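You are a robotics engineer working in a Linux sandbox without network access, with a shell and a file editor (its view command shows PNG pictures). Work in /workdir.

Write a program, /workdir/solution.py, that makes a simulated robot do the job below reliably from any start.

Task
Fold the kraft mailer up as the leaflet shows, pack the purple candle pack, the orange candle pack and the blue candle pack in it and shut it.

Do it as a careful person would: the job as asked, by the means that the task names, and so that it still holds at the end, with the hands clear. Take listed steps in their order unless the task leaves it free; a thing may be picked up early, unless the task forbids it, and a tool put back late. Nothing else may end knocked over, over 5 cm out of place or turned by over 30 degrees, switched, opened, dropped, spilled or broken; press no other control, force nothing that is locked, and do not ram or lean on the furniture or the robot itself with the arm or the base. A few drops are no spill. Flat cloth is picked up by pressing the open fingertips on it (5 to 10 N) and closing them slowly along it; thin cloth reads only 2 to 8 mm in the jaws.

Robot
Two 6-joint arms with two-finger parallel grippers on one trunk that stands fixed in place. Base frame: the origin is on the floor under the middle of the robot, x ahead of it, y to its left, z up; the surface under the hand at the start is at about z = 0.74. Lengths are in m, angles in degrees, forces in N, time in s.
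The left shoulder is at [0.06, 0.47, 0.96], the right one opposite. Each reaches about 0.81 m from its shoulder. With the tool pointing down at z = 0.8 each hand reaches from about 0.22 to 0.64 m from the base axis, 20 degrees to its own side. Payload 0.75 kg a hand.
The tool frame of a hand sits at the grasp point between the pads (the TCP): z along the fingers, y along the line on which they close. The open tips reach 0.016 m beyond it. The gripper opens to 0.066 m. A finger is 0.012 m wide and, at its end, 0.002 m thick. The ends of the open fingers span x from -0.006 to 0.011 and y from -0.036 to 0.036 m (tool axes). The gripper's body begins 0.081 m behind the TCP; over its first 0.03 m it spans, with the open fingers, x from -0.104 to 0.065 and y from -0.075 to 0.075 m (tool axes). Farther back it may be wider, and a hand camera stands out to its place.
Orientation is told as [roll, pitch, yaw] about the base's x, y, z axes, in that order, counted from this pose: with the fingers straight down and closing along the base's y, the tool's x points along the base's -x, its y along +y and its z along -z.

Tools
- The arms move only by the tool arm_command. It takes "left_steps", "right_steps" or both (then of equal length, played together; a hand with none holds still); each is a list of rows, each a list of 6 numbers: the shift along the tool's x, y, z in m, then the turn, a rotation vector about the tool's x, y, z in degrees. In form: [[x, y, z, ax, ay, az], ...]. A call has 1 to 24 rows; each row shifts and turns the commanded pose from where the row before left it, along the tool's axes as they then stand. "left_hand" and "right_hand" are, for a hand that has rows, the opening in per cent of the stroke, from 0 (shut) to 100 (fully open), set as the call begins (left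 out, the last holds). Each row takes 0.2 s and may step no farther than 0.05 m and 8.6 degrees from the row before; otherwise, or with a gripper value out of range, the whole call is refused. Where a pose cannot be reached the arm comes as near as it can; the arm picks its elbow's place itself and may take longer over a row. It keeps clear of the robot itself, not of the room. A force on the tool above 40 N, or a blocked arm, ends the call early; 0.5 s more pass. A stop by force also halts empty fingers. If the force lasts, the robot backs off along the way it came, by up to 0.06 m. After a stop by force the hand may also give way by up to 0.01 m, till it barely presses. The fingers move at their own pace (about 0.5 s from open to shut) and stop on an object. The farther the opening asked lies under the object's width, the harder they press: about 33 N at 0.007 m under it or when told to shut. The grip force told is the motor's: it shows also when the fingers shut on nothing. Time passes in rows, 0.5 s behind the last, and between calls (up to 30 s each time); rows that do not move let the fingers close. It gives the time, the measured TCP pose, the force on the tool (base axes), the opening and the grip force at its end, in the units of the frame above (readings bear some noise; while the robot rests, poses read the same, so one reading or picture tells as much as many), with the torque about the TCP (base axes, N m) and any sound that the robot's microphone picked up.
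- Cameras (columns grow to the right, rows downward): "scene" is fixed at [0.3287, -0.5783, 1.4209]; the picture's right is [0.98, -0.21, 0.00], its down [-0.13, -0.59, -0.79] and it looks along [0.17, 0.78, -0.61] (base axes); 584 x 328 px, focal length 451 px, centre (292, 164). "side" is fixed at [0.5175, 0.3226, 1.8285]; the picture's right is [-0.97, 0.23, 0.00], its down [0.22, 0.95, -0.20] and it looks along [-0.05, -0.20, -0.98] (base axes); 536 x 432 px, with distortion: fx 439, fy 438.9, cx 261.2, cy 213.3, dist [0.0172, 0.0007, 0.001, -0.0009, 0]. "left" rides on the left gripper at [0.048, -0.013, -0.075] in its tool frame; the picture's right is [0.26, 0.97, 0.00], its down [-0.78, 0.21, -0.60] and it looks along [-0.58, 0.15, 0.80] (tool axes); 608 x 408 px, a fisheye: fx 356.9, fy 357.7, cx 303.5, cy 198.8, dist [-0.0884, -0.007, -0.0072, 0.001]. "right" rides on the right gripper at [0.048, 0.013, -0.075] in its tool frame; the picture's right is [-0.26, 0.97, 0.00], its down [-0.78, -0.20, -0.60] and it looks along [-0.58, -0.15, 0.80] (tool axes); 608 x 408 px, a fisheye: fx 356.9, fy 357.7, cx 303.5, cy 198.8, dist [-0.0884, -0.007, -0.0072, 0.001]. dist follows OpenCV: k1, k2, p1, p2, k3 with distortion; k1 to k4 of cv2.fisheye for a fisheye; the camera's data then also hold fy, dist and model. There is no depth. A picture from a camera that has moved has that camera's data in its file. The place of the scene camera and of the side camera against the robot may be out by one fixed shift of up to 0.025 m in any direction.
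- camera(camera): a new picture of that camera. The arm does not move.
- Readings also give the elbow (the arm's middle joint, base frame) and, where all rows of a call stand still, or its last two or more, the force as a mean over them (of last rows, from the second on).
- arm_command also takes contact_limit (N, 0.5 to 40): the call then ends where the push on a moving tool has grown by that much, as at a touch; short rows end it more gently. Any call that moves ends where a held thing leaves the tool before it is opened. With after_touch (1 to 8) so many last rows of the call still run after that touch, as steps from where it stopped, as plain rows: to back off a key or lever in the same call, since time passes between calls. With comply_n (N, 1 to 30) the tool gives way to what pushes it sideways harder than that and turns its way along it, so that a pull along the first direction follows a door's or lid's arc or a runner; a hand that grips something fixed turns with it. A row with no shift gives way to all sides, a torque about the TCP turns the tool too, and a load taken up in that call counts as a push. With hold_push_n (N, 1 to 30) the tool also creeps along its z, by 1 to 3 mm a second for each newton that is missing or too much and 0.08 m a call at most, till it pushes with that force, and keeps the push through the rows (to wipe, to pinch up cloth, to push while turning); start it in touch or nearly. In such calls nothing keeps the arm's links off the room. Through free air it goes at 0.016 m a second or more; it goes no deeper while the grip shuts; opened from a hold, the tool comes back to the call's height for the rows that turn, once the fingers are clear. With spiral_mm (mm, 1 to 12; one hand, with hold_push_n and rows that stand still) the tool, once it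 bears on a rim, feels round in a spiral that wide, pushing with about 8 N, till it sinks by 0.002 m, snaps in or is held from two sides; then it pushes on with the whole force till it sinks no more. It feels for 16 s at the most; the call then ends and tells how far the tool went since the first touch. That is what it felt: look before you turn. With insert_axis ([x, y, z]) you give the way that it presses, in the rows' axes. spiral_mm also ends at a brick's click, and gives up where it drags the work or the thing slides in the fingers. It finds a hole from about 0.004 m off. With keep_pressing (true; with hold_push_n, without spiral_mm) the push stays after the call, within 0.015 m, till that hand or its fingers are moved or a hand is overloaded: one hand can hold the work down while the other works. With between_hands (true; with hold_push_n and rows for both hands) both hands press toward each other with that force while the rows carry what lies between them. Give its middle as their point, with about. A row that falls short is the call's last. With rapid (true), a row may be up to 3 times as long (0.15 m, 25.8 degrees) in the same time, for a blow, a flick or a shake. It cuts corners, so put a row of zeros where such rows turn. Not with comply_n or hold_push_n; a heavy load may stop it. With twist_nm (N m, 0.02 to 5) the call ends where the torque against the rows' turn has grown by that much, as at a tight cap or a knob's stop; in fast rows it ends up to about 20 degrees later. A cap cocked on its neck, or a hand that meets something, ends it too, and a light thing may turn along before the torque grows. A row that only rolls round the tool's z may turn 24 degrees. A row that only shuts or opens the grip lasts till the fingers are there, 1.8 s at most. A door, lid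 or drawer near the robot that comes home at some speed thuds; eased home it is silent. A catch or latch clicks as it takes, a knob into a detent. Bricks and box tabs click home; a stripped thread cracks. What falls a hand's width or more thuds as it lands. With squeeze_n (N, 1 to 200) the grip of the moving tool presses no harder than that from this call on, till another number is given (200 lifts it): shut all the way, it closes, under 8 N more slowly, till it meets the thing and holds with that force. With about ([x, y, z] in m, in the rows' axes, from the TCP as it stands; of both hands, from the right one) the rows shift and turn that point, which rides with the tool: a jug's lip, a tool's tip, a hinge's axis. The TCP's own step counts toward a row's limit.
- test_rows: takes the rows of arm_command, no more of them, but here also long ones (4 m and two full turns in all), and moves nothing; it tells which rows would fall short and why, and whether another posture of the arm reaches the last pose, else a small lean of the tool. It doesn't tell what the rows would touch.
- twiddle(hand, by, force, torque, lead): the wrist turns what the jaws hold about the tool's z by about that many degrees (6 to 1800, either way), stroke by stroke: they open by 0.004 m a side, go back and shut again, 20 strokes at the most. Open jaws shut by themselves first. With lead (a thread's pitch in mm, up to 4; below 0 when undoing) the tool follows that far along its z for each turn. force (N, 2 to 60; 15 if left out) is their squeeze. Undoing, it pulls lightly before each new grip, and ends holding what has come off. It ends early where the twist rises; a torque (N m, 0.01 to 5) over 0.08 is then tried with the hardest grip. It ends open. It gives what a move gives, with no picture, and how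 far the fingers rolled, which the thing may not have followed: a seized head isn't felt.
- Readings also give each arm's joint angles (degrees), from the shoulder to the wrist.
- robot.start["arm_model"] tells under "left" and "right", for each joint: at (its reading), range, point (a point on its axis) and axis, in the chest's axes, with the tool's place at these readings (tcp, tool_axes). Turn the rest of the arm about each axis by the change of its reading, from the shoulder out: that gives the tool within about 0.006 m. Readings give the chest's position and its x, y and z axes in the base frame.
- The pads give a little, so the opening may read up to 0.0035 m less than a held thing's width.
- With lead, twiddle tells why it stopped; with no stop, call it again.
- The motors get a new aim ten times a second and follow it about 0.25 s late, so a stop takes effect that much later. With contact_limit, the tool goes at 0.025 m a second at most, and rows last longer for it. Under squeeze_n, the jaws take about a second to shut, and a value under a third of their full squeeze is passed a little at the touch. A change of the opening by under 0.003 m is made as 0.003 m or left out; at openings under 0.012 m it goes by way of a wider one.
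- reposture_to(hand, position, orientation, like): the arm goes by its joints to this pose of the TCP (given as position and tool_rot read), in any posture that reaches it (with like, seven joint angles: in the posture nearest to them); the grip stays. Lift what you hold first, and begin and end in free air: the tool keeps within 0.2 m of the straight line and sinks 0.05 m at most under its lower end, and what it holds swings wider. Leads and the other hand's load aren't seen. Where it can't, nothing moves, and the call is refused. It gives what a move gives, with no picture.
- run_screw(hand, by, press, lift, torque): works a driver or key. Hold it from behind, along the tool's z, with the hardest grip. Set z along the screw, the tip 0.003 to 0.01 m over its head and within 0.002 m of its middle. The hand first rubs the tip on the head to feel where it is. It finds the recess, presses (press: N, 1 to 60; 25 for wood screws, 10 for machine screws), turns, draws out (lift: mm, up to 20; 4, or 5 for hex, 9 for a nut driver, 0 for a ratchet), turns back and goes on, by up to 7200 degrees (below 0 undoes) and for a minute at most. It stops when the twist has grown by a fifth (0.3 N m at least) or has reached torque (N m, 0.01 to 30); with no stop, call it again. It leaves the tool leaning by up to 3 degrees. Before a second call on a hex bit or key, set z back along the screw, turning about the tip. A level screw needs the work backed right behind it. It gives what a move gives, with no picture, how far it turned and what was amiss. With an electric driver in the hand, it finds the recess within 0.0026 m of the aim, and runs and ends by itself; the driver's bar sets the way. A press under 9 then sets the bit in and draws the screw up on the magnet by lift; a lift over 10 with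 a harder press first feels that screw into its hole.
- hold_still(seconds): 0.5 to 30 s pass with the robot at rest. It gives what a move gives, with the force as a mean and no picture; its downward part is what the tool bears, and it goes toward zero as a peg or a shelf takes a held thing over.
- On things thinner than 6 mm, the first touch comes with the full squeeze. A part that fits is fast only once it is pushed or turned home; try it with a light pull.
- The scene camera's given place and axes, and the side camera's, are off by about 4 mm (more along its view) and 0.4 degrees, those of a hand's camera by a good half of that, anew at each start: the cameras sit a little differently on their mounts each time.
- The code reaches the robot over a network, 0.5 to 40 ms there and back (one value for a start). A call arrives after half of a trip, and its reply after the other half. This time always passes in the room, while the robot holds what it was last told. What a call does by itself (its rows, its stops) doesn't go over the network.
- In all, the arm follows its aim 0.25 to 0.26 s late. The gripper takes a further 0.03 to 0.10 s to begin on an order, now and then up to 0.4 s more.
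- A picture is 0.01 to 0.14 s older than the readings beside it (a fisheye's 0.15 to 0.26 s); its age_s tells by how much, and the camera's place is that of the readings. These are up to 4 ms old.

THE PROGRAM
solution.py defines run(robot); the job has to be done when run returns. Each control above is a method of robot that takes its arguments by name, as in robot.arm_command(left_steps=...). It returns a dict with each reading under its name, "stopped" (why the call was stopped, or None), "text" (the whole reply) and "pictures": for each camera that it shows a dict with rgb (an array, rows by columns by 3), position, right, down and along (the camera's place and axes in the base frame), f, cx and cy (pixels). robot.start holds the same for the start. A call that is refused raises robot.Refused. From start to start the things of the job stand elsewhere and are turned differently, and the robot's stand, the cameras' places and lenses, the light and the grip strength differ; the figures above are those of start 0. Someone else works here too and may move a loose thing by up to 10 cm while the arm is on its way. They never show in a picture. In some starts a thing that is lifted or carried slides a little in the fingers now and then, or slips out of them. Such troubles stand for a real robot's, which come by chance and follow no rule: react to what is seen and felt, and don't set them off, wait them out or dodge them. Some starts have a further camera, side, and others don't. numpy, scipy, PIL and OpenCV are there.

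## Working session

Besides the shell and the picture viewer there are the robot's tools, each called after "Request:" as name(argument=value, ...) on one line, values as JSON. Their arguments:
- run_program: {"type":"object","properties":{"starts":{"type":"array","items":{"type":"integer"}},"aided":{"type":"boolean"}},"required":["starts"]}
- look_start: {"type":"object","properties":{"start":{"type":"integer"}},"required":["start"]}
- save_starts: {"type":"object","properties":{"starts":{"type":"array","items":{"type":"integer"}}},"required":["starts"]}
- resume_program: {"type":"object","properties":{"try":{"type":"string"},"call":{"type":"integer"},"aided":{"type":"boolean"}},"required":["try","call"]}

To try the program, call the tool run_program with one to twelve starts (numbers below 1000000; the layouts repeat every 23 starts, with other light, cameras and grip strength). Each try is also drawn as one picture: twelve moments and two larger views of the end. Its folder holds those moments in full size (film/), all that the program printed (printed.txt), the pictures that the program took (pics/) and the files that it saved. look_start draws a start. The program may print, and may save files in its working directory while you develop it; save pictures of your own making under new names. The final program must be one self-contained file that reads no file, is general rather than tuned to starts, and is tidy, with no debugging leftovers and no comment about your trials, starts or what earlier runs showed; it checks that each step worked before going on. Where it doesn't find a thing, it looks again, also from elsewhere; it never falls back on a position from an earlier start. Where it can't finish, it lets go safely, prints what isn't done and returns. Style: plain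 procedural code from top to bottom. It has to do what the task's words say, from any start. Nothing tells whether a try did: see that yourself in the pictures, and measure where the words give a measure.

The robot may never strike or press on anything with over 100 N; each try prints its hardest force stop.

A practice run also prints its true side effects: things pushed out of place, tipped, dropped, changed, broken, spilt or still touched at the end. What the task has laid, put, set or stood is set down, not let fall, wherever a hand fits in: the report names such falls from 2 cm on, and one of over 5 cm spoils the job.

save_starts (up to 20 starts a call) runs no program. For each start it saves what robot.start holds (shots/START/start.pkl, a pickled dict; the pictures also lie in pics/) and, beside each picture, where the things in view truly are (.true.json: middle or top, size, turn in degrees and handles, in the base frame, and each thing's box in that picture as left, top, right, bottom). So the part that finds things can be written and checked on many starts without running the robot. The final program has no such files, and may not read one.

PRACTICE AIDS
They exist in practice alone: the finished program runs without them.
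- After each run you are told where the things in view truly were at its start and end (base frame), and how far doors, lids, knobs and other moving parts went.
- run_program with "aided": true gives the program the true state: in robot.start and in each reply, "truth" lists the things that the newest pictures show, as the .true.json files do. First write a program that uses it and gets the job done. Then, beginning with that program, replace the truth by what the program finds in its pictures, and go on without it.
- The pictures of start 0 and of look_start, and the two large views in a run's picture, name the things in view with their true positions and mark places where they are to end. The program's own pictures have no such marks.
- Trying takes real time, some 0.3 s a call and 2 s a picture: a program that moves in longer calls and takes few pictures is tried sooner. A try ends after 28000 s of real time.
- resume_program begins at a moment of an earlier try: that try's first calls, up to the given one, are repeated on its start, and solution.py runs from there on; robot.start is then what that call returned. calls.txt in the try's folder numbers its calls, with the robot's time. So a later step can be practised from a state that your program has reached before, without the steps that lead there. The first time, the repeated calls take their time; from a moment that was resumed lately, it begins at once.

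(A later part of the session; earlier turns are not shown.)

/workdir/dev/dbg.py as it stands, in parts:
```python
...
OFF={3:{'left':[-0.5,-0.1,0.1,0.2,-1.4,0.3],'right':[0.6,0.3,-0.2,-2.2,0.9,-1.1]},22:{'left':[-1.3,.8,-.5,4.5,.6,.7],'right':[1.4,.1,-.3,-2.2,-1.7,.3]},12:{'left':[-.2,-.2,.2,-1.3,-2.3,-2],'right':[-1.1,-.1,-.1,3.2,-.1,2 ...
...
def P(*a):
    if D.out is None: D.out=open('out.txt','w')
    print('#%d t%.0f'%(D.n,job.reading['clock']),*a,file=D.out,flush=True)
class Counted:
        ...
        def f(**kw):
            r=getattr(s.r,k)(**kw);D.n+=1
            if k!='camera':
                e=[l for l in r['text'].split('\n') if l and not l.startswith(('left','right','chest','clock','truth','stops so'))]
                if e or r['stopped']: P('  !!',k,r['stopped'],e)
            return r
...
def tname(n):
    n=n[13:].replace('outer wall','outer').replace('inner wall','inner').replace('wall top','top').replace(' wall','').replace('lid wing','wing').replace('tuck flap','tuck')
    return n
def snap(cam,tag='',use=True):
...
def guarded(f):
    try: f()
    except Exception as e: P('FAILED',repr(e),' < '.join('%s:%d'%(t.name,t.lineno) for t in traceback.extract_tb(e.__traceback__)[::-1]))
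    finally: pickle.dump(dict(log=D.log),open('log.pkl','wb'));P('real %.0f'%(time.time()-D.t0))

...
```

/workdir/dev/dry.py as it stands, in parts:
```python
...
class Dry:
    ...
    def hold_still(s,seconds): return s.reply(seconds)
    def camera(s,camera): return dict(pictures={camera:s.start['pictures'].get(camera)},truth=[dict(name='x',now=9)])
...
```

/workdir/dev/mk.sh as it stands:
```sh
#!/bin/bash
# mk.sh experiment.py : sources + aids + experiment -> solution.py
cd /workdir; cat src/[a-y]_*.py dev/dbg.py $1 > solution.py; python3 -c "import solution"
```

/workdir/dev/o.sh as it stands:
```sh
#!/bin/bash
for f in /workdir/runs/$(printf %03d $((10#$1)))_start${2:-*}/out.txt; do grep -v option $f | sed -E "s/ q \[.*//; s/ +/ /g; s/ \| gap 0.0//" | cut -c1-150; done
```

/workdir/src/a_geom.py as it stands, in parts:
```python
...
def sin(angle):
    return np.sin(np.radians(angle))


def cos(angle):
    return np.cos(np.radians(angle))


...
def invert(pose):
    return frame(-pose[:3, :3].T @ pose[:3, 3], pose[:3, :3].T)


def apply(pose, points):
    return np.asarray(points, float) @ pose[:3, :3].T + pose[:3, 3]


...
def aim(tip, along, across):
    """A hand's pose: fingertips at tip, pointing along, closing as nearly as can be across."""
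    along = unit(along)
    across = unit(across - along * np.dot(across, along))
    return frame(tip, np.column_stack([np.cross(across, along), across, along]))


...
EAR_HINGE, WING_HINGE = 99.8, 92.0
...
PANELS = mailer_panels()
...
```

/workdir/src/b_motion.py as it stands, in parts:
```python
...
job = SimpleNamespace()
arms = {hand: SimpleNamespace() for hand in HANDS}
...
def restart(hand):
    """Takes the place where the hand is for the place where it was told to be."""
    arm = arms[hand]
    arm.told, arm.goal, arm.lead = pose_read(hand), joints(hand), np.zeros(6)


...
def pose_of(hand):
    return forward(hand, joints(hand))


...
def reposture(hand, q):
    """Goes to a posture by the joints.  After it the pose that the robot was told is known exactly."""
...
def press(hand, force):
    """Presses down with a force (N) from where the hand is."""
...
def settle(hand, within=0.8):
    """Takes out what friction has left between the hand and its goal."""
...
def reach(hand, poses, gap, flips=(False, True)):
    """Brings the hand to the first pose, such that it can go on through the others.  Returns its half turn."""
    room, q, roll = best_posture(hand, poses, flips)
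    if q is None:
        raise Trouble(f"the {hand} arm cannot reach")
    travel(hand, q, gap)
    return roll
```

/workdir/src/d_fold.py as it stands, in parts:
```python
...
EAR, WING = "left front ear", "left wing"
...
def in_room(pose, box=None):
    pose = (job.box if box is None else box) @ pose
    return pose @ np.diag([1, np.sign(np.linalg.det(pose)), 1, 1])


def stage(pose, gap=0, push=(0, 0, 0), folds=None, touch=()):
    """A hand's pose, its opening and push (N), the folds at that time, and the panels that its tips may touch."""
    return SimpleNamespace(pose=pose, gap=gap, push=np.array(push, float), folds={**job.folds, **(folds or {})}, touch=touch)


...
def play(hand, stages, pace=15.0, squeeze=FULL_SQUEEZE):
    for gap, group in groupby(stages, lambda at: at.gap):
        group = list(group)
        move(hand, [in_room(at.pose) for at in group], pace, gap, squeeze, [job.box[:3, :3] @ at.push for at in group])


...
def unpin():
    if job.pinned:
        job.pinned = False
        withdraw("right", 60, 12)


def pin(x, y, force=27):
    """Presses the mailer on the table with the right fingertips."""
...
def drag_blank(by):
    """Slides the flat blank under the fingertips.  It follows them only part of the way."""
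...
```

```bash
cd /workdir; for r in $(seq 30 52); do for f in runs/0${r}_*/out.txt; do grep -H -E " (in|arc|raised) " $f | sed -E "s/ q \[.*//; s/ +/ /g; s/runs.0//; s/.out.txt//" | cut -c1-120; done; done | head -70
```

```text
30_start3:#54 t72 in l at [-236.3 -4.1 -0.4] err [ 3.1 -4.1 0.7] F [-6.3 2.7 -3.3] gap 30.4
30_start3:#55 t74 arc 10 l at [-232.5 -3.9 13.6] err [ 5.8 -3.9 2. ] F [-2.7 4.7 -7.2] gap 30.0
30_start3:#56 t74 [0] arc 10 left ([0.372, 0.261, 0.741], -74.0, 0) {}
30_start3:#57 t76 arc 40 l at [-220.5 -4.9 43.5] err [ 3. -4.9 0.3] F [-1.9 4.8 -5.9] gap 30.0
30_start3:#58 t76 [1] arc 40 left ([0.372, 0.261, 0.741], -74.0, 0) {}
30_start3:#59 t78 arc 76 l at [-187.8 -3.1 63.8] err [ 0.5 -3.1 -1.5] F [-1.5 5.7 -5.3] gap 30.0
30_start3:#60 t78 [2] arc 76 left ([0.372, 0.261, 0.741], -74.0, 0) {}
30_start3:#65 t81 !! arm_command stopped in row 19 (left hand): the force on the tool passed its limit at 40 N (the read
30_start3: File "solution.py", line 627, in guarded
30_start3: File "solution.py", line 708, in go
30_start3: File "solution.py", line 686, in raise_edge
30_start3: File "solution.py", line 578, in reach
30_start3: File "solution.py", line 550, in travel
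30_start3: File "solution.py", line 381, in drive
30_start3: call(**{hand + "_steps": rows[hand][first:first + 24] for hand in rows}, **options)
30_start3: File "solution.py", line 362, in call
30_start3:<run_path>.Trouble: the arm was stopped: stopped in row 19 (left hand): the force on the tool passed its limit
31_start3:#52 t71 in l at [-235.2 1. -0.3] err [-5.6 1. 1.1] F [-22.4 4.1 0.2] gap 31.0
31_start3:#53 t71 [0] in left ([0.373, 0.261, 0.741], -74.0, 0) {}
31_start3:#54 t73 arc 10 l at [-233.9 -0.8 12.8] err [ 0.2 -0.8 2.2] F [-11.8 3.8 -5.6] gap 30.7
31_start3:#55 t73 [1] arc 10 left ([0.374, 0.261, 0.741], -74.0, 0) {'Lin': 5, 'Lto': 5}
31_start3:#56 t75 arc 40 l at [-221.5 -1. 40.4] err [-1.2 -1. 0.2] F [-11.7 3.6 -0.7] gap 30.4
31_start3:#57 t75 [2] arc 40 left ([0.374, 0.261, 0.741], -74.0, 0) {'Lin': 23, 'Lto': 14}
31_start3:#72 t93 in l at [-226.9 -5.4 0.7] err [ 8.4 -5.4 1.7] F [-3.7 2.5 -0.5] gap 30.0
31_start3:#73 t93 [5] in left ([0.374, 0.261, 0.741], -74.0, 0) {'Lin': 6, 'Lou': 1}
31_start3:#74 t95 arc 10 l at [-220.5 -3.9 11.9] err [ 5.5 -3.9 2.3] F [-1.8 2.9 -7.8] gap 30.0
31_start3:#75 t95 [6] arc 10 left ([0.374, 0.261, 0.741], -74.0, 0) {'Lin': 8, 'Lto': 2, 'Lou': 4}
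31_start3:#76 t96 arc 40 l at [-211.7 -3.7 35.5] err [ 2.3 -3.7 0.3] F [-2.3 3.7 -7.5] gap 30.0
31_start3:#77 t96 [7] arc 40 left ([0.374, 0.261, 0.741], -74.0, 0) {'Lin': 13, 'Lto': 6, 'Lou': 11}
31_start3:#94 t115 in l at [-230.9 -6.6 -1. ] err [ 4.9 -6.6 0.3] F [-10.1 5.3 -2.1] gap 31.0
31_start3:#95 t115 [10] in left ([0.374, 0.261, 0.741], -74.0, 0) {'Lin': 7}
31_start3:#96 t117 arc 10 l at [-224.2 -4.6 11.8] err [ 5.3 -4.6 1.6] F [-2.7 3.6 -7.1] gap 30.0
31_start3:#97 t117 [11] arc 10 left ([0.374, 0.261, 0.741], -74.0, 0) {'Lin': 10, 'Lto': 3, 'Lou': 4}
31_start3:#98 t119 arc 40 l at [-213.5 -4.6 37.5] err [ 3.4 -4.6 0. ] F [-3.4 5.1 -5.9] gap 30.4
31_start3:#99 t119 [12] arc 40 left ([0.374, 0.261, 0.741], -74.0, 0) {'Lin': 16, 'Lto': 9, 'Lou': 12}
31_start3:#116 t137 in l at [-234.4 -3.2 -1.9] err [ 1.7 -3.2 -0.7] F [-13. 0.4 5.6] gap 31.7
31_start3:#117 t137 [15] in left ([0.373, 0.262, 0.741], -74.0, 0) {'Lin': 4, 'Lto': -1}
31_start3:#118 t139 arc 10 l at [-232.7 -2.2 11.7] err [ 0.5 -2.2 1.1] F [-7.7 -1.4 -5.4] gap 31.0
31_start3:#119 t139 [16] arc 10 left ([0.374, 0.261, 0.741], -74.0, 0) {'Lin': 12, 'Lto': 4}
31_start3:#120 t140 arc 40 l at [-219.6 -2.3 38.9] err [-0.1 -2.3 -0.6] F [-5.5 -0.6 -4.7] gap 30.7
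31_start3:#121 t140 [17] arc 40 left ([0.374, 0.261, 0.741], -74.0, 0) {'Lin': 26, 'Lto': 15, 'Lou': 1}
32_start3:#64 t87 in r at [ 85.5 -113.4 0.6] err [0.5 1.2 1.8] F [ 11.4 -26.4 10. ] gap 17.2
32_start3:#65 t91 arc r at [104.4 -82.7 28.4] err [ 19.4 2.3 -21.5] F [ 11.4 -15.5 3. ] gap 15.8
32_start3:#66 t91 [2] arc right ([0.398, 0.239, 0.741], -60.0, 0) {}
32_start3: File "solution.py", line 630, in guarded
32_start3: File "solution.py", line 776, in go
32_start3: File "solution.py", line 735, in fold_back_wall
32_start3: File "solution.py", line 579, in reach
33_start3: File "solution.py", line 630, in guarded
33_start3: File "solution.py", line 797, in go
33_start3: File "solution.py", line 714, in start_front_wall
33_start3: File "solution.py", line 683, in take_flap
33_start3: File "solution.py", line 579, in reach
34_start3:#152 t211 !! arm_command stopped in row 6 (left hand): the force on the tool passed its limit at 53 N (the rea
34_start3: File "solution.py", line 638, in guarded
34_start3: File "solution.py", line 817, in go
34_start3: File "solution.py", line 801, in fold_front_wall
34_start3: File "solution.py", line 413, in move
34_start3: File "solution.py", line 381, in drive
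34_start3: call(**{hand + "_steps": rows[hand][first:first + 24] for hand in rows}, **options)
34_start3: File "solution.py", line 362, in call
34_start3:<run_path>.Trouble: the arm was stopped: stopped in row 6 (left hand): the force on the tool passed its limit 
35_start3: File "solution.py", line 638, in guarded
35_start3: File "solution.py", line 826, in go
35_start3: File "solution.py", line 733, in start_front_wall
37_start3: File "solution.py", line 638, in guarded
37_start3: File "solution.py", line 922, in go
37_start3: File "solution.py", line 865, in fold_ear
37_start3: option = choose('left', [(tilt, toward, roll) for tilt in (52, 46) for toward in (204, 196, 188) for roll in 
37_start3: File "solution.py", line 824, in choose
```

```bash
cd /workdir; for r in $(seq 38 52); do for f in runs/0${r}_*/out.txt; do grep -H -E "t[0-9]+ (down|in|arc|pin|\[[0-9]+\] (arc|raised)) " $f | sed -E "s/ +/ /g; s/runs.0//; s/.out.txt:#[0-9]+ t[0-9]+//" | cut -c1-130; done; done | grep -v "down l [0-9-]* [0-9-]* [1-9][0-9]" | head -60
```

```text
38_start3 pin r at [83.1 -0.9 6.8] err [-1.9 -0.9 1.3] F [-5.7 2.6 26. ] gap 0.0 q [62 63 54 5 18 -7]
38_start3 down l at [-245.4 -1.3 -1.2] err [ 0.9 -1.3 -0.2] F [ 2.3 -2.1 7.3] gap 0.0 q [ 22 48 92 140 -75 -124]
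38_start3 in l at [-235. -2.2 -1.2] err [-0.7 -2.2 -0.2] F [-15.7 4. -0.6] gap 0.0 q [ 21 47 94 139 -74 -124]
38_start3 arc l at [-206.1 -4.2 44. ] err [ 4.7 -4.2 -5.6] F [-8.2 7.1 -4.2] gap 0.0 q [ 18 39 99 138 -75 -128]
38_start3 [7] arc left ([0.404, 0.24, 0.741], -101.0, 0) {'Lin': 28, 'Lto': 21, 'Rbaea': -4, 'Rfrea': -1, 'Rto': 1, 'Lou': 4, 'ba'
38_start3 [8] raised left ([0.404, 0.24, 0.741], -101.0, 0) {'Rbaea': -4, 'Rfrea': -1, 'Rto': 1, 'Lin': 10, 'ba': 73, 'fr': 76, 'L
39_start3 down l at [-106.4 -18.9 31.1] err [ 3.9 7.1 16.1] F [ 1.1 -6.2 26.1] gap 20.1 q [-22 17 128 6 21 -16]
40_start3 pin r at [110. 30.1 6.3] err [0. 0.1 0.8] F [ 7.2 -2.1 27. ] gap 0.0 q [ 57 60 62 24 16 -31]
40_start3 down l at [ 21.6 -10.6 37.3] err [-0.4 -1.2 1.8] F [-2.9 -8.9 8.7] gap 0.0 q [-41 22 117 15 30 -46]
40_start3 down l at [21. -9.2 37.9] err [-1. 0.2 2.4] F [-3. -8.3 10. ] gap 0.0 q [-41 22 116 15 30 -45]
40_start3 down l at [ 20.5 -10.3 37.6] err [-1.5 -0.9 2.1] F [-2.9 -8.4 8.6] gap 0.0 q [-41 22 117 16 30 -46]
40_start3 down l at [20.2 -9.9 37.5] err [-1.8 -0.5 2. ] F [-3.9 -7.3 7.7] gap 0.0 q [-41 22 117 15 30 -46]
42_start3 pin r at [83.7 -1.5 6.7] err [-1.3 -1.5 1.2] F [ 3.1 -1.9 26.5] gap 0.0 q [ 62 63 55 15 19 -19]
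42_start3 down l at [-155.8 -83.1 -1.5] err [ 0.2 -2.1 -0.5] F [ 0.9 -3.1 8. ] gap 0.0 q [ 19 35 129 -53 56 -108]
42_start3 in l at [-143. -85.5 -1.4] err [ 1. -4.5 -0.4] F [-14.1 4. 0.2] gap 0.0 q [ 17 35 130 -55 56 -107]
42_start3 arc l at [-119.5 -88.2 31.7] err [ 6.9 -7.2 -2.4] F [-2.9 4.1 -7.4] gap 0.0 q [ 13 27 133 -55 58 -113]
42_start3 [2] arc left ([0.387, 0.245, 0.741], -93.0, 0) {'Rfrea': 1, 'ba': 76, 'Rwi': -1, 'fr': 1, 'li': 1}
42_start3 [3] raised left ([0.387, 0.245, 0.741], -93.0, 0) {'Rfrea': 1, 'ba': 76, 'Rwi': -1, 'fr': 1, 'li': 1}
42_start3 down l at [-156.1 -82.7 -1.5] err [-0.1 -1.7 -0.5] F [ 2.1 -4.1 9.1] gap 0.0 q [ 20 33 135 -58 53 -103]
42_start3 in l at [-139.6 -87.7 -1.2] err [ 4.4 -6.7 -0.2] F [-13.3 2.5 0.8] gap 0.0 q [ 18 33 136 -60 53 -103]
42_start3 arc l at [-117.4 -89.4 28.6] err [ 6.8 -8.4 -2.8] F [-2.8 4.4 -6.2] gap 0.0 q [ 13 26 139 -61 54 -109]
42_start3 [4] arc left ([0.377, 0.244, 0.741], -86.0, 0) {'Rfrea': 1, 'ba': 75, 'fr': 1}
42_start3 [5] raised left ([0.377, 0.244, 0.741], -86.0, 0) {'Rfrea': 1, 'ba': 75, 'fr': 1}
42_start3 down l at [-156.6 -83.4 -1.6] err [-0.6 -2.4 -0.6] F [-3.5 0.6 9.5] gap 0.0 q [ 22 32 144 112 -49 -96]
42_start3 in l at [-140. -87.3 -1.1] err [ 4. -6.3 -0.1] F [-12.1 2.9 1.8] gap 0.0 q [ 18 32 145 108 -49 -95]
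42_start3 arc l at [-120.9 -88.2 29.8] err [ 3.7 -7.2 -1.9] F [-2.2 4. -6.5] gap 0.0 q [ 13 24 147 109 -51 -103]
42_start3 [6] arc left ([0.371, 0.242, 0.741], -81.0, 0) {'Rfrea': 1, 'ba': 75, 'fr': 1}
42_start3 [7] raised left ([0.371, 0.242, 0.741], -81.0, 0) {'Rfrea': 1, 'ba': 75, 'fr': 1}
43_start3 pin r at [ 87.3 -69.4 6.8] err [-0.7 0.6 1.4] F [ 3.4 -1.9 28.6] gap 0.0 q [ 61 55 71 52 19 -67]
43_start3 down l at [-156.9 -79.4 -1.4] err [-0.9 -1.4 -0.4] F [ 0.9 -0. 6.3] gap 0.0 q [ 18 31 147 -78 48 88]
43_start3 in l at [-148.1 -77.6 -1.3] err [-4.1 0.4 -0.3] F [-18.3 2.8 1.1] gap 0.0 q [ 16 31 147 -81 48 88]
43_start3 arc l at [-126.8 -82.9 37.4] err [ 2.8 -4.9 -0.6] F [-2. 3.2 -6.4] gap 0.0 q [ 11 21 149 -78 50 76]
43_start3 [5] arc left ([0.388, 0.236, 0.742], -81.0, 0) {'Rfrea': 1, 'Lto': 1, 'Rbaea': -1, 'Lbaea': -1, 'ba': 77}
43_start3 [6] raised left ([0.388, 0.236, 0.742], -81.0, 0) {'Rfrea': 1, 'Lto': 1, 'Rbaea': -1, 'Lbaea': -1, 'ba': 77}
43_start3 down l at [-155.9 -81.1 -1.5] err [ 0.1 -3.1 -0.5] F [-0. -2.7 9. ] gap 0.0 q [ 19 32 148 -79 48 89]
43_start3 in l at [-147.1 -79.6 -1.3] err [-3.1 -1.6 -0.3] F [-17.3 2.1 4.2] gap 0.0 q [ 16 32 148 -83 48 89]
43_start3 arc l at [-125.8 -84.7 35.8] err [ 3.1 -6.7 -1.5] F [-2.7 4.5 -7.1] gap 0.0 q [ 11 21 150 -79 49 77]
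43_start3 [7] arc left ([0.387, 0.237, 0.742], -81.0, 0) {'Rfrea': 1, 'Lto': 1, 'Rbaea': -1, 'Lbaea': -1, 'ba': 76}
43_start3 [8] raised left ([0.387, 0.237, 0.742], -81.0, 0) {'Rfrea': 1, 'Lto': 1, 'Rbaea': -1, 'Lbaea': -1, 'ba': 76}
43_start3 down l at [-157.1 -81.1 -1.3] err [-1.1 -3.1 -0.3] F [ 0.7 -2.4 7.6] gap 0.0 q [ 19 31 148 -79 48 89]
43_start3 in l at [-145.9 -80.3 -1.2] err [-1.9 -2.3 -0.2] F [-17.6 1.9 4.9] gap 0.0 q [ 16 32 148 -83 48 89]
43_start3 arc l at [-125.6 -84. 34.2] err [ 2.5 -6. -2.1] F [-1.6 4.7 -6.3] gap 0.0 q [ 11 22 150 -80 49 78]
43_start3 [9] arc left ([0.386, 0.237, 0.742], -80.0, 0) {'Rfrea': 1, 'Lto': 1, 'Rbaea': -1, 'Lbaea': -1, 'ba': 76}
43_start3 [10] raised left ([0.386, 0.237, 0.742], -80.0, 0) {'Rfrea': 1, 'Lto': 1, 'Rbaea': -1, 'Lbaea': -1, 'ba': 76}
46_start3 pin r at [ 86.5 -71.1 7.2] err [-1.5 -1.1 1.7] F [ 1.3 -0.5 27.7] gap 0.0 q [ 68 59 64 26 15 -32]
46_start3 down l at [-155.7 -77.2 -1.3] err [ 0.2 0.8 -0.3] F [-0.6 0.1 7.4] gap 19.8 q [ 7 24 132 -43 41 -124]
46_start3 in l at [-148.7 -80.6 -1.1] err [-4.2 -2.6 0.2] F [-15.8 1.8 3.1] gap 21.1 q [ 6 23 133 -44 41 -126]
46_start3 arc l at [-131.3 -81. 37. ] err [-1.6 -3. -1.1] F [-8.2 4.3 -0.4] gap 20.1 q [ 3 16 134 -40 45 -134]
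46_start3 [0] arc left ([0.388, 0.249, 0.742], -101.0, 0) {'Rfrea': 1, 'Lfrea': 50, 'Lto': 1, 'Lin': 1, 'Rbaea': -10, 'Lbaea': -13
46_start3 [1] raised left ([0.388, 0.249, 0.742], -101.0, 0) {'Rfrea': 1, 'Lfrea': 22, 'Lto': 1, 'Lin': 1, 'Rbaea': -10, 'Lwi': 13
46_start3 pin r at [109.5 29.9 6.6] err [-0.5 -0.1 1.1] F [ 5. -1.1 24. ] gap 0.0 q [ 58 59 62 22 16 -27]
46_start3 down l at [ 23.5 -10. 35.7] err [ 1.5 -0.9 0.7] F [-0.9 -6.5 8. ] gap 0.0 q [-48 23 119 41 32 -93]
46_start3 pin r at [84.5 -0.9 6.7] err [-0.5 -0.9 1.3] F [ 2.2 -0.8 26.2] gap 0.0 q [62 63 55 2 18 -3]
46_start3 down l at [-245.3 -0.5 -1.3] err [ 1. -0.5 -0.3] F [ 3.1 -7.3 6.5] gap 0.0 q [ 21 50 88 141 -77 56]
46_start3 in l at [-234.6 -0.9 -1.1] err [-0.3 -0.9 -0.1] F [-16.3 7.5 -5.4] gap 0.0 q [ 20 49 90 140 -76 56]
46_start3 arc l at [-206.2 -4.4 43.2] err [ 4.3 -4.4 -6.1] F [-7.5 6.4 -3.8] gap 0.0 q [ 17 41 96 139 -77 52]
46_start3 [19] arc left ([0.406, 0.24, 0.741], -103.0, 0) {'Lin': 24, 'Rbaea': -10, 'Lto': 22, 'Rfrea': -1, 'Rto': 1, 'Lou': 5, 'b
46_start3 [20] raised left ([0.406, 0.24, 0.741], -103.0, 0) {'Rbaea': -10, 'Rfrea': -1, 'Rto': 1, 'Lin': 8, 'ba': 88, 'fr': 84, '
48_start3 down l at [-93.7 -14. 35.3] err [10.3 6. 10.3] F [2.7 1.3 3.1] gap 8.3 q [-23 19 123 4 26 -12]
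48_start3 down l at [-95.4 -13.3 33.1] err [ 8.6 6.7 12.1] F [0.1 0.3 7. ] gap 8.3 q [-22 19 124 4 26 -11]
```

```bash
cd /workdir; cat >> dev/dbg.py <<'E'
def rejoin(robot,s):
    r=robot.hold_still(seconds=.5);job.robot,job.reading=Counted(robot),r
    job.box, job.folds, job.obstacles, job.pinned = None, dict.fromkeys(PANELS, 0.0), [], False
    for h,arm in arms.items():
        arm.offset,arm.push,arm.load=np.array(OFF[s][h],float),np.zeros(3),None;restart(h);reposture(h,arm.goal)
    snap('side')
def angle_of(cam,name):
    tr=job.robot.camera(camera=cam).get('truth') or []
    return {tname(t['name']):t['now'] for t in tr if 'now' in t and t['name'].startswith('kraft')}.get(name,np.nan)
E
cat > dev/e18.py <<'E'

def run(robot):
    rejoin(robot,12);guarded(go)
def trial(flap,hinge_x,y,tilt,gap,down,push,mu,over,lift,unload):
    hinge=np.array([hinge_x,y,0.]);radius=hinge_x+149
    along, up = np.array([sin(tilt), 0, -cos(tilt)]), np.array([cos(tilt), 0, sin(tilt)])
    ray=lambda a:np.array([-cos(a),0,sin(a)])
    def at(r, angle, z=0, push=(0, 0, 0)): return stage(aim(hinge + r * ray(angle) + z * Z + up * gap / 2, along, up) @ roll, gap, push)
    def where():
        p=apply(invert(job.box), pose_of("left")[:3, 3]) - up * gap / 2;f=job.box[:3,:3].T@job.reading['left_contact_force']
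        return '(%.1f %.1f F %.0f %.0f)'%(p[0],p[2],f[0],f[2])
    roll=np.eye(4)
    roll=reach('left',[in_room(s.pose) for s in (at(radius+8,0,25),at(radius+8,0),at(radius,50))],gap)
    play('left',[at(radius+7,0,8)],12);settle('left');play('left',[at(radius+7,0,-1)],5);press('left',down);o=[where()]
    d=arms['left'].push[2]
    play('left',[at(radius+r,0,-1,((push-mu*d)*k,0,d)) for r,k in zip(np.linspace(5,-over,6),(.4,.6,.8,1,1,1))]);o+=[where()]
    if unload:
        play('left',[at(radius-over,0,-1,(push-mu*d*k,0,d*k)) for k in(.75,.5,.25,0)]);o+=[where()]
    play('left',[at(radius-over,a,0,-push*ray(a)) for a in lift]);o+=[where()]
    a=angle_of('left',flap)
    play('left',[at(radius-over,b,0,-push*ray(b)) for b in (8,4,2)]+[at(radius+10,2),at(radius+10,2,20)])
    b=angle_of('left',flap)
    if b>1:
        play('left',[at(radius-8,0,20),at(radius-8,0,2,(0,0,-6)),at(radius-8,0,2,(0,0,-6)),at(radius-8,0,20),at(radius+8,0,25)],8)
    P('t%d g%d dn%d p%d mu%.1f ov%d n%d u%d'%(tilt,gap,down,push,mu,over,len(lift),unload),*o,'-> %.0f, %.0f'%(a,b))
SLOW=(0,.5,1,2,4,7,10,13);FAST=(6,13)
def go():
    pin(125,-78)
    for tilt,gap,down,push,mu,over,lift,unload in [
        (28,20,8,9,.6,5,SLOW,0),(28,20,8,9,.6,5,FAST,0),(28,20,6,9,1.2,3,SLOW,1),(28,20,6,9,1.2,3,FAST,1),
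        (28,20,6,5,1.2,2,SLOW,1),(28,20,6,5,1.2,2,FAST,1),(28,20,6,14,1.2,5,SLOW,1),(28,20,6,14,1.2,5,FAST,1),
        (14,20,6,9,1.2,3,SLOW,1),(14,20,6,9,1.2,3,FAST,1),(42,20,6,9,1.2,3,SLOW,1),(42,20,6,9,1.2,3,FAST,1)]:
        trial(EAR,-EAR_HINGE,-78,tilt,gap,down,push,mu,over,lift,unload)
        snap('left')
    unpin()
E
dev/mk.sh dev/e18.py; sed -n 66,72p runs/054_start12/calls.txt
```

```text
66 96.8 s arm_command
67 98.3 s arm_command
68 99.5 s arm_command
69 99.5 s camera
70 104.3 s arm_command
71 105.0 s reposture_to
72 106.7 s arm_command
```

Request:
resume_program(try="054_start12", call=69, aided=true)

```text
start 12: the program ran to its end; ended at 290 s after 198 calls; force stops 0; side effects: none; picture: runs/055_start12/film.png
truly, at the start (base frame, m): kraft mailer middle [0.398, 0.108, 0.741], turned -59.0 degrees; candle pack middle [0.369, -0.212, 0.787], turned -88.0 degrees; kraft mailer inside top [0.401, 0.11, 0.743], turned -59.0 degrees; candle pack middle [0.433, -0.21, 0.787], turned -88.0 degrees; candle pack middle [0.497, -0.209, 0.787], turned -88.0 degrees; order rack middle [0.433, -0.21, 0.756], turned -88.0 degrees; kraft mailer right front ear middle [0.387, -0.042, 0.741], turned to -0.0 degrees (shut 90.0, open 0.0); kraft mailer front wall middle [0.323, 0.064, 0.741], turned to 0.0 degrees (shut 90.0, open 0.0); kraft mailer left front ear middle [0.261, 0.171, 0.741], turned to -0.0 degrees (shut 90.0, open 0.0); kraft mailer left outer wall middle [0.328, 0.225, 0.741], turned to -0.0 degrees (shut 90.0, open 0.0); kraft mailer right inner wall middle [0.503, -0.07, 0.741], turned to 0.0 degrees (shut 90.0, open 0.0); kraft mailer right wall top middle [0.485, -0.04, 0.741], turned to 0.0 degrees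 (shut 90.0, open 0.0); kraft mailer left wall top middle [0.31, 0.256, 0.741], turned to -0.0 degrees (shut 90.0, open 0.0); kraft mailer right outer wall middle [0.467, -0.009, 0.741], turned to -0.0 degrees (shut 90.0, open 0.0); kraft mailer back wall middle [0.472, 0.152, 0.741], turned to -0.0 degrees (shut 90.0, open 0.0); kraft mailer left back ear middle [0.408, 0.258, 0.741], turned to 0.0 degrees (shut 90.0, open 0.0)
truly, at the end (base frame, m): kraft mailer middle [0.425, 0.25, 0.742], turned -96.0 degrees; candle pack middle [0.369, -0.212, 0.787], turned -88.0 degrees; kraft mailer inside top [0.429, 0.25, 0.743], turned -96.0 degrees; candle pack middle [0.433, -0.21, 0.787], turned -88.0 degrees; candle pack middle [0.497, -0.209, 0.787], turned -88.0 degrees; kraft mailer left front ear middle [0.354, 0.382, 0.742], turned to 0.1 degrees (shut 90.0, open 0.0); kraft mailer right front ear middle [0.327, 0.136, 0.741], turned to -0.0 degrees (shut 90.0, open 0.0); kraft mailer left wall top middle [0.444, 0.421, 0.741], turned to -0.0 degrees (shut 90.0, open 0.0); kraft mailer left outer wall middle [0.44, 0.385, 0.742], turned to 0.0 degrees (shut 90.0, open 0.0); kraft mailer left inner wall middle [0.448, 0.456, 0.742], turned to 0.0 degrees (shut 90.0, open 0.0); kraft mailer right wall top middle [0.406, 0.079, 0.742], turned to -0.0 degrees (shut 90.0, open 0.0); kraft mailer right inner wall middle [0.403, 0.044, 0.742], turned to 0.0 degrees (shut 90.0, open 0.0); kraft mailer right outer wall middle [0.41, 0.115, 0.742], turned to 0.1 degrees (shut 90.0, open 0.0); kraft mailer front wall middle [0.34, 0.26, 0.742], turned to 0.0 degrees (shut 90.0, open 0.0); kraft mailer left back ear middle [0.523, 0.364, 0.742], turned to 0.2 degrees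 (shut 90.0, open 0.0); kraft mailer right back ear middle [0.496, 0.118, 0.742], turned to 0.1 degrees (shut 90.0, open 0.0)
truly, parts that move: kraft mailer right front ear turns from 90 (shut) to 0 (open) degrees: -0 at the start, -0.1 to 0.1 on the way, -0 at the end; kraft mailer front wall turns from 90 (shut) to 0 (open) degrees: 0 at the start, 0 to 0 on the way, 0 at the end; kraft mailer left front ear turns from 90 (shut) to 0 (open) degrees: -0 at the start, -0 to 13.8 on the way, 0.1 at the end; kraft mailer left outer wall turns from 90 (shut) to 0 (open) degrees: -0 at the start, -0 to -0 on the way, 0 at the end; kraft mailer right inner wall turns from 90 (shut) to 0 (open) degrees: 0 at the start, 0 to 0 on the way, 0 at the end; kraft mailer right wall top turns from 90 (shut) to 0 (open) degrees: 0 at the start, 0 to 0 on the way, -0 at the end; kraft mailer left wall top turns from 90 (shut) to 0 (open) degrees: -0 at the start, -0 to -0 on the way, -0 at the end; kraft mailer right outer wall turns from 90 (shut) to 0 (open) degrees: -0 at the start, -0 to 0.1 on the way, 0.1 at the end
```

```bash
cd /workdir; dev/o.sh 55 | cut -d' ' -f3-
```

```text
[0] side (427 251 -97) 
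pin r 126 -77 6 | err 1 1 1 | F 8 -1 26
t28 g20 dn8 p9 mu0.6 ov5 n8 u0 (-157.5 -0.7 F 2 8) (-145.1 -0.2 F -14 3) (-144.1 9.9 F -9 -6) -> 12, 1
[1] left (427 252 -97) 
t28 g20 dn8 p9 mu0.6 ov5 n2 u0 (-156.9 -0.7 F 0 7) (-144.2 0.1 F -13 -0) (-143.5 9.6 F -9 -6) -> 12, 1
[2] left (428 251 -97) 
t28 g20 dn6 p9 mu1.2 ov3 n8 u1 (-155.2 -0.7 F -1 6) (-144.8 0.1 F -17 4) (-145.0 -0.1 F -8 -3) (-144.0 10.1 F -7 -6) -> 13, 1
[3] left (428 251 -97) 
t28 g20 dn6 p9 mu1.2 ov3 n2 u1 (-156.3 -0.8 F 1 8) (-144.9 0.2 F -16 2) (-145.1 0.1 F -9 -6) (-144.1 10.6 F -8 -6) -> 13, 1
[4] left (428 251 -97) 
t28 g20 dn6 p5 mu1.2 ov2 n8 u1 (-156.1 -0.6 F 0 8) (-145.5 -0.2 F -11 2) (-145.6 -0.3 F -5 -4) (-138.9 11.2 F -2 -6) -> -0, -0
[5] left (428 252 -97) 
t28 g20 dn6 p5 mu1.2 ov2 n2 u1 (-156.9 -0.4 F 2 7) (-144.3 -0.1 F -12 3) (-144.5 -0.3 F -5 -4) (-139.1 11.3 F -2 -5) -> 1, 1
[6] left (428 252 -97) 
t28 g20 dn6 p14 mu1.2 ov5 n8 u1 (-156.9 -0.7 F 2 5) (-143.9 0.2 F -16 1) (-143.9 0.1 F -15 -4) (-143.1 9.6 F -12 -5) -> 12, 1
[7] left (428 251 -97) 
t28 g20 dn6 p14 mu1.2 ov5 n2 u1 (-155.8 -0.5 F -0 8) (-144.7 0.3 F -19 -0) (-144.6 0.4 F -14 -6) (-144.1 10.4 F -13 -5) -> 13, 1
[8] left (428 251 -97) 
t14 g20 dn6 p9 mu1.2 ov3 n8 u1 (-155.8 -1.1 F 0 4) (-145.3 -0.9 F -15 7) (-145.3 -1.0 F -8 -1) (-144.6 10.5 F -7 -6) -> 14, 1
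[9] left (427 252 -97) 
t14 g20 dn6 p9 mu1.2 ov3 n2 u1 (-156.6 -1.2 F 0 6) (-144.7 -0.8 F -14 5) (-144.7 -1.0 F -7 -1) (-143.5 10.1 F -7 -6) -> 14, 1
[10] left (427 252 -96) 
t42 g20 dn6 p9 mu1.2 ov3 n8 u1 (-156.2 -0.1 F 2 6) (-145.5 0.7 F -13 -2) (-145.4 0.7 F -10 -4) (-133.2 10.7 F -1 -6) -> 1, 1
[11] left (427 252 -96) 
t42 g20 dn6 p9 mu1.2 ov3 n2 u1 (-155.5 -0.0 F 3 6) (-145.9 0.7 F -14 -1) (-145.7 0.8 F -10 -4) (-132.9 11.3 F -2 -5) -> 0, 0
[12] left (427 252 -96) 
real 395
```

```bash
cd /workdir; python3 - <<'E'
s=open('dev/e18.py').read()
a=s.index('def go():')
s=s[:a]+'''def go():
    pin(125,-78)
    for tilt,gap,down,push,mu,over,lift,unload in [
        (14,28,6,5,1.2,2,SLOW,1),(14,28,6,3,1.2,2,SLOW,1),(8,38,6,5,1.2,2,SLOW,1),(8,38,6,3,1.2,2,SLOW,1),(14,28,3,9,1.2,3,SLOW,1),(20,28,6,5,1.2,2,SLOW,1)]:
        trial(EAR,-EAR_HINGE,-78,tilt,gap,down,push,mu,over,lift,unload)
    unpin();drag_blank(np.array([-150,-30,0.]));snap('side')
    pin(125,184)
    for tilt,gap,down,push,mu,over,lift,unload in [
        (28,20,6,9,1.2,3,SLOW,1),(14,28,6,9,1.2,3,SLOW,1),(14,28,6,5,1.2,2,SLOW,1),(8,38,6,9,1.2,3,SLOW,1),(8,38,6,5,1.2,2,SLOW,1),(14,28,6,13,1.2,3,SLOW,1)]:
        trial(WING,-WING_HINGE,184,tilt,gap,down,push,mu,over,lift,unload)
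    unpin()
'''
open('dev/e18.py','w').write(s)
E
dev/mk.sh dev/e18.py
```

```text
(no output)
```

Request:
resume_program(try="054_start12", call=69, aided=true)

```text
start 12: the program ran to its end; ended at 322 s after 204 calls; force stops 0; side effects: none; picture: runs/056_start12/film.png
truly, at the start (base frame, m): kraft mailer middle [0.398, 0.108, 0.741], turned -59.0 degrees; candle pack middle [0.369, -0.212, 0.787], turned -88.0 degrees; kraft mailer inside top [0.401, 0.11, 0.743], turned -59.0 degrees; candle pack middle [0.433, -0.21, 0.787], turned -88.0 degrees; candle pack middle [0.497, -0.209, 0.787], turned -88.0 degrees; order rack middle [0.433, -0.21, 0.756], turned -88.0 degrees; kraft mailer right front ear middle [0.387, -0.042, 0.741], turned to -0.0 degrees (shut 90.0, open 0.0); kraft mailer front wall middle [0.323, 0.064, 0.741], turned to 0.0 degrees (shut 90.0, open 0.0); kraft mailer left front ear middle [0.261, 0.171, 0.741], turned to -0.0 degrees (shut 90.0, open 0.0); kraft mailer left outer wall middle [0.328, 0.225, 0.741], turned to -0.0 degrees (shut 90.0, open 0.0); kraft mailer right inner wall middle [0.503, -0.07, 0.741], turned to 0.0 degrees (shut 90.0, open 0.0); kraft mailer right wall top middle [0.485, -0.04, 0.741], turned to 0.0 degrees (shut 90.0, open 0.0); kraft mailer left wall top middle [0.31, 0.256, 0.741], turned to -0.0 degrees (shut 90.0, open 0.0); kraft mailer right outer wall middle [0.467, -0.009, 0.741], turned to -0.0 degrees (shut 90.0, open 0.0); kraft mailer back wall middle [0.472, 0.152, 0.741], turned to -0.0 degrees (shut 90.0, open 0.0); kraft mailer left back ear middle [0.408, 0.258, 0.741], turned to 0.0 degrees (shut 90.0, open 0.0)
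truly, at the end (base frame, m): kraft mailer middle [0.339, 0.232, 0.742], turned -103.0 degrees; candle pack middle [0.369, -0.212, 0.787], turned -88.0 degrees; kraft mailer inside top [0.343, 0.231, 0.743], turned -103.0 degrees; candle pack middle [0.433, -0.21, 0.787], turned -88.0 degrees; candle pack middle [0.497, -0.209, 0.787], turned -88.0 degrees; kraft mailer left lid wing middle [0.532, 0.308, 0.742], turned to 0.9 degrees (shut 90.0, open 0.0); kraft mailer right lid wing middle [0.481, 0.082, 0.741], turned to -0.0 degrees (shut 90.0, open 0.0); kraft mailer left back ear middle [0.449, 0.334, 0.742], turned to 0.2 degrees (shut 90.0, open 0.0); kraft mailer right back ear middle [0.395, 0.093, 0.742], turned to 1.4 degrees (shut 90.0, open 0.0); kraft mailer lid middle [0.507, 0.195, 0.742], turned to 0.0 degrees (shut 90.0, open 0.0); kraft mailer tuck flap middle [0.586, 0.177, 0.742], turned to 0.0 degrees (shut 90.0, open 0.0); kraft mailer left wall top middle [0.377, 0.4, 0.742], turned to -0.0 degrees (shut 90.0, open 0.0); kraft mailer left outer wall middle [0.369, 0.365, 0.742], turned to 0.0 degrees (shut 90.0, open 0.0); kraft mailer back wall middle [0.424, 0.213, 0.742], turned to -0.0 degrees (shut 90.0, open 0.0); kraft mailer left inner wall middle [0.384, 0.434, 0.742], turned to 0.0 degrees (shut 90.0, open 0.0); kraft mailer right wall top middle [0.302, 0.064, 0.742], turned to -0.0 degrees (shut 90.0, open 0.0)
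truly, parts that move: kraft mailer right front ear turns from 90 (shut) to 0 (open) degrees: -0 at the start, -0.1 to 0.9 on the way, 0 at the end; kraft mailer front wall turns from 90 (shut) to 0 (open) degrees: 0 at the start, 0 to 0 on the way, 0 at the end; kraft mailer left front ear turns from 90 (shut) to 0 (open) degrees: -0 at the start, -0 to 13.8 on the way, 0.4 at the end; kraft mailer left outer wall turns from 90 (shut) to 0 (open) degrees: -0 at the start, -0 to -0 on the way, 0 at the end; kraft mailer right inner wall turns from 90 (shut) to 0 (open) degrees: 0 at the start, 0 to 0 on the way, 0 at the end; kraft mailer right wall top turns from 90 (shut) to 0 (open) degrees: 0 at the start, 0 to 0 on the way, -0 at the end; kraft mailer left wall top turns from 90 (shut) to 0 (open) degrees: -0 at the start, -0 to -0 on the way, -0 at the end; kraft mailer right outer wall turns from 90 (shut) to 0 (open) degrees: -0 at the start, -0 to 1.8 on the way, 0.7 at the end
```

```bash
cd /workdir; dev/o.sh 56 | cut -d' ' -f3-
```

```text
[0] side (427 251 -97) 
pin r 125 -77 6 | err 0 1 1 | F 7 -1 27
t14 g28 dn6 p5 mu1.2 ov2 n8 u1 (-156.3 -1.3 F -1 4) (-145.3 -0.9 F -10 6) (-145.6 -1.1 F -4 -1) (-144.9 11.4 F -4 -6) -> 11, 1
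t14 g28 dn6 p3 mu1.2 ov2 n8 u1 (-155.9 -1.3 F -0 6) (-145.4 -1.0 F -9 5) (-145.5 -1.2 F -4 3) (-145.0 10.4 F -4 -7) -> 10, -0
t8 g38 dn6 p5 mu1.2 ov2 n8 u1 (-156.7 -1.5 F 0 4) (-145.1 -1.2 F -13 4) (-145.5 -1.3 F -5 -1) (-145.1 10.8 F -4 -7) -> 11, 0
t8 g38 dn6 p3 mu1.2 ov2 n8 u1 (-157.1 -1.6 F -1 6) (-145.3 -1.1 F -11 6) (-146.2 -1.3 F -3 -0) (-145.1 11.3 F -3 -7) -> 10, 0
t14 g28 dn3 p9 mu1.2 ov3 n8 u1 (-156.9 -0.0 F -1 3) (-145.4 -0.3 F -10 1) (-145.4 -0.4 F -8 -1) (-144.2 11.1 F -7 -6) -> 14, 1
t20 g28 dn6 p5 mu1.2 ov2 n8 u1 (-156.4 -0.9 F 1 7) (-145.7 -0.8 F -11 4) (-145.9 -1.0 F -5 -3) (-145.1 11.2 F -4 -6) -> 10, 0
[1] side (340 233 -102) 
pin r 125 184 6 | err -0 0 1 | F 2 0 25
t28 g20 dn6 p9 mu1.2 ov3 n8 u1 (-155.4 -0.4 F 3 5) (-142.4 0.1 F -10 0) (-142.3 0.1 F -7 -2) (-142.0 11.9 F -7 -6) -> 10, 1
t14 g28 dn6 p9 mu1.2 ov3 n8 u1 (-156.2 -1.1 F 1 6) (-142.8 -0.8 F -13 7) (-142.6 -0.8 F -7 1) (-142.0 10.9 F -7 -6) -> 9, 1
t14 g28 dn6 p5 mu1.2 ov2 n8 u1 (-153.8 -1.0 F -0 6) (-142.8 -0.7 F -9 6) (-143.1 -0.9 F -3 2) (-142.7 10.7 F -5 -6) -> 6, 1
t8 g38 dn6 p9 mu1.2 ov3 n8 u1 (-156.7 -1.2 F 0 6) (-142.7 -0.9 F -12 5) (-142.9 -1.0 F -8 1) (-141.9 13.1 F -6 -5) -> 10, 1
t8 g38 dn6 p5 mu1.2 ov2 n8 u1 (-155.4 -1.1 F 0 6) (-143.3 -1.1 F -6 6) (-143.5 -1.4 F -4 3) (-142.9 12.1 F -4 -5) -> 7, 1
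t14 g28 dn6 p13 mu1.2 ov3 n8 u1 (-156.4 -1.2 F 0 6) (-142.9 -0.3 F -15 6) (-142.9 -0.5 F -11 3) (-141.6 10.7 F -10 -4) -> 13, 1
real 286
```

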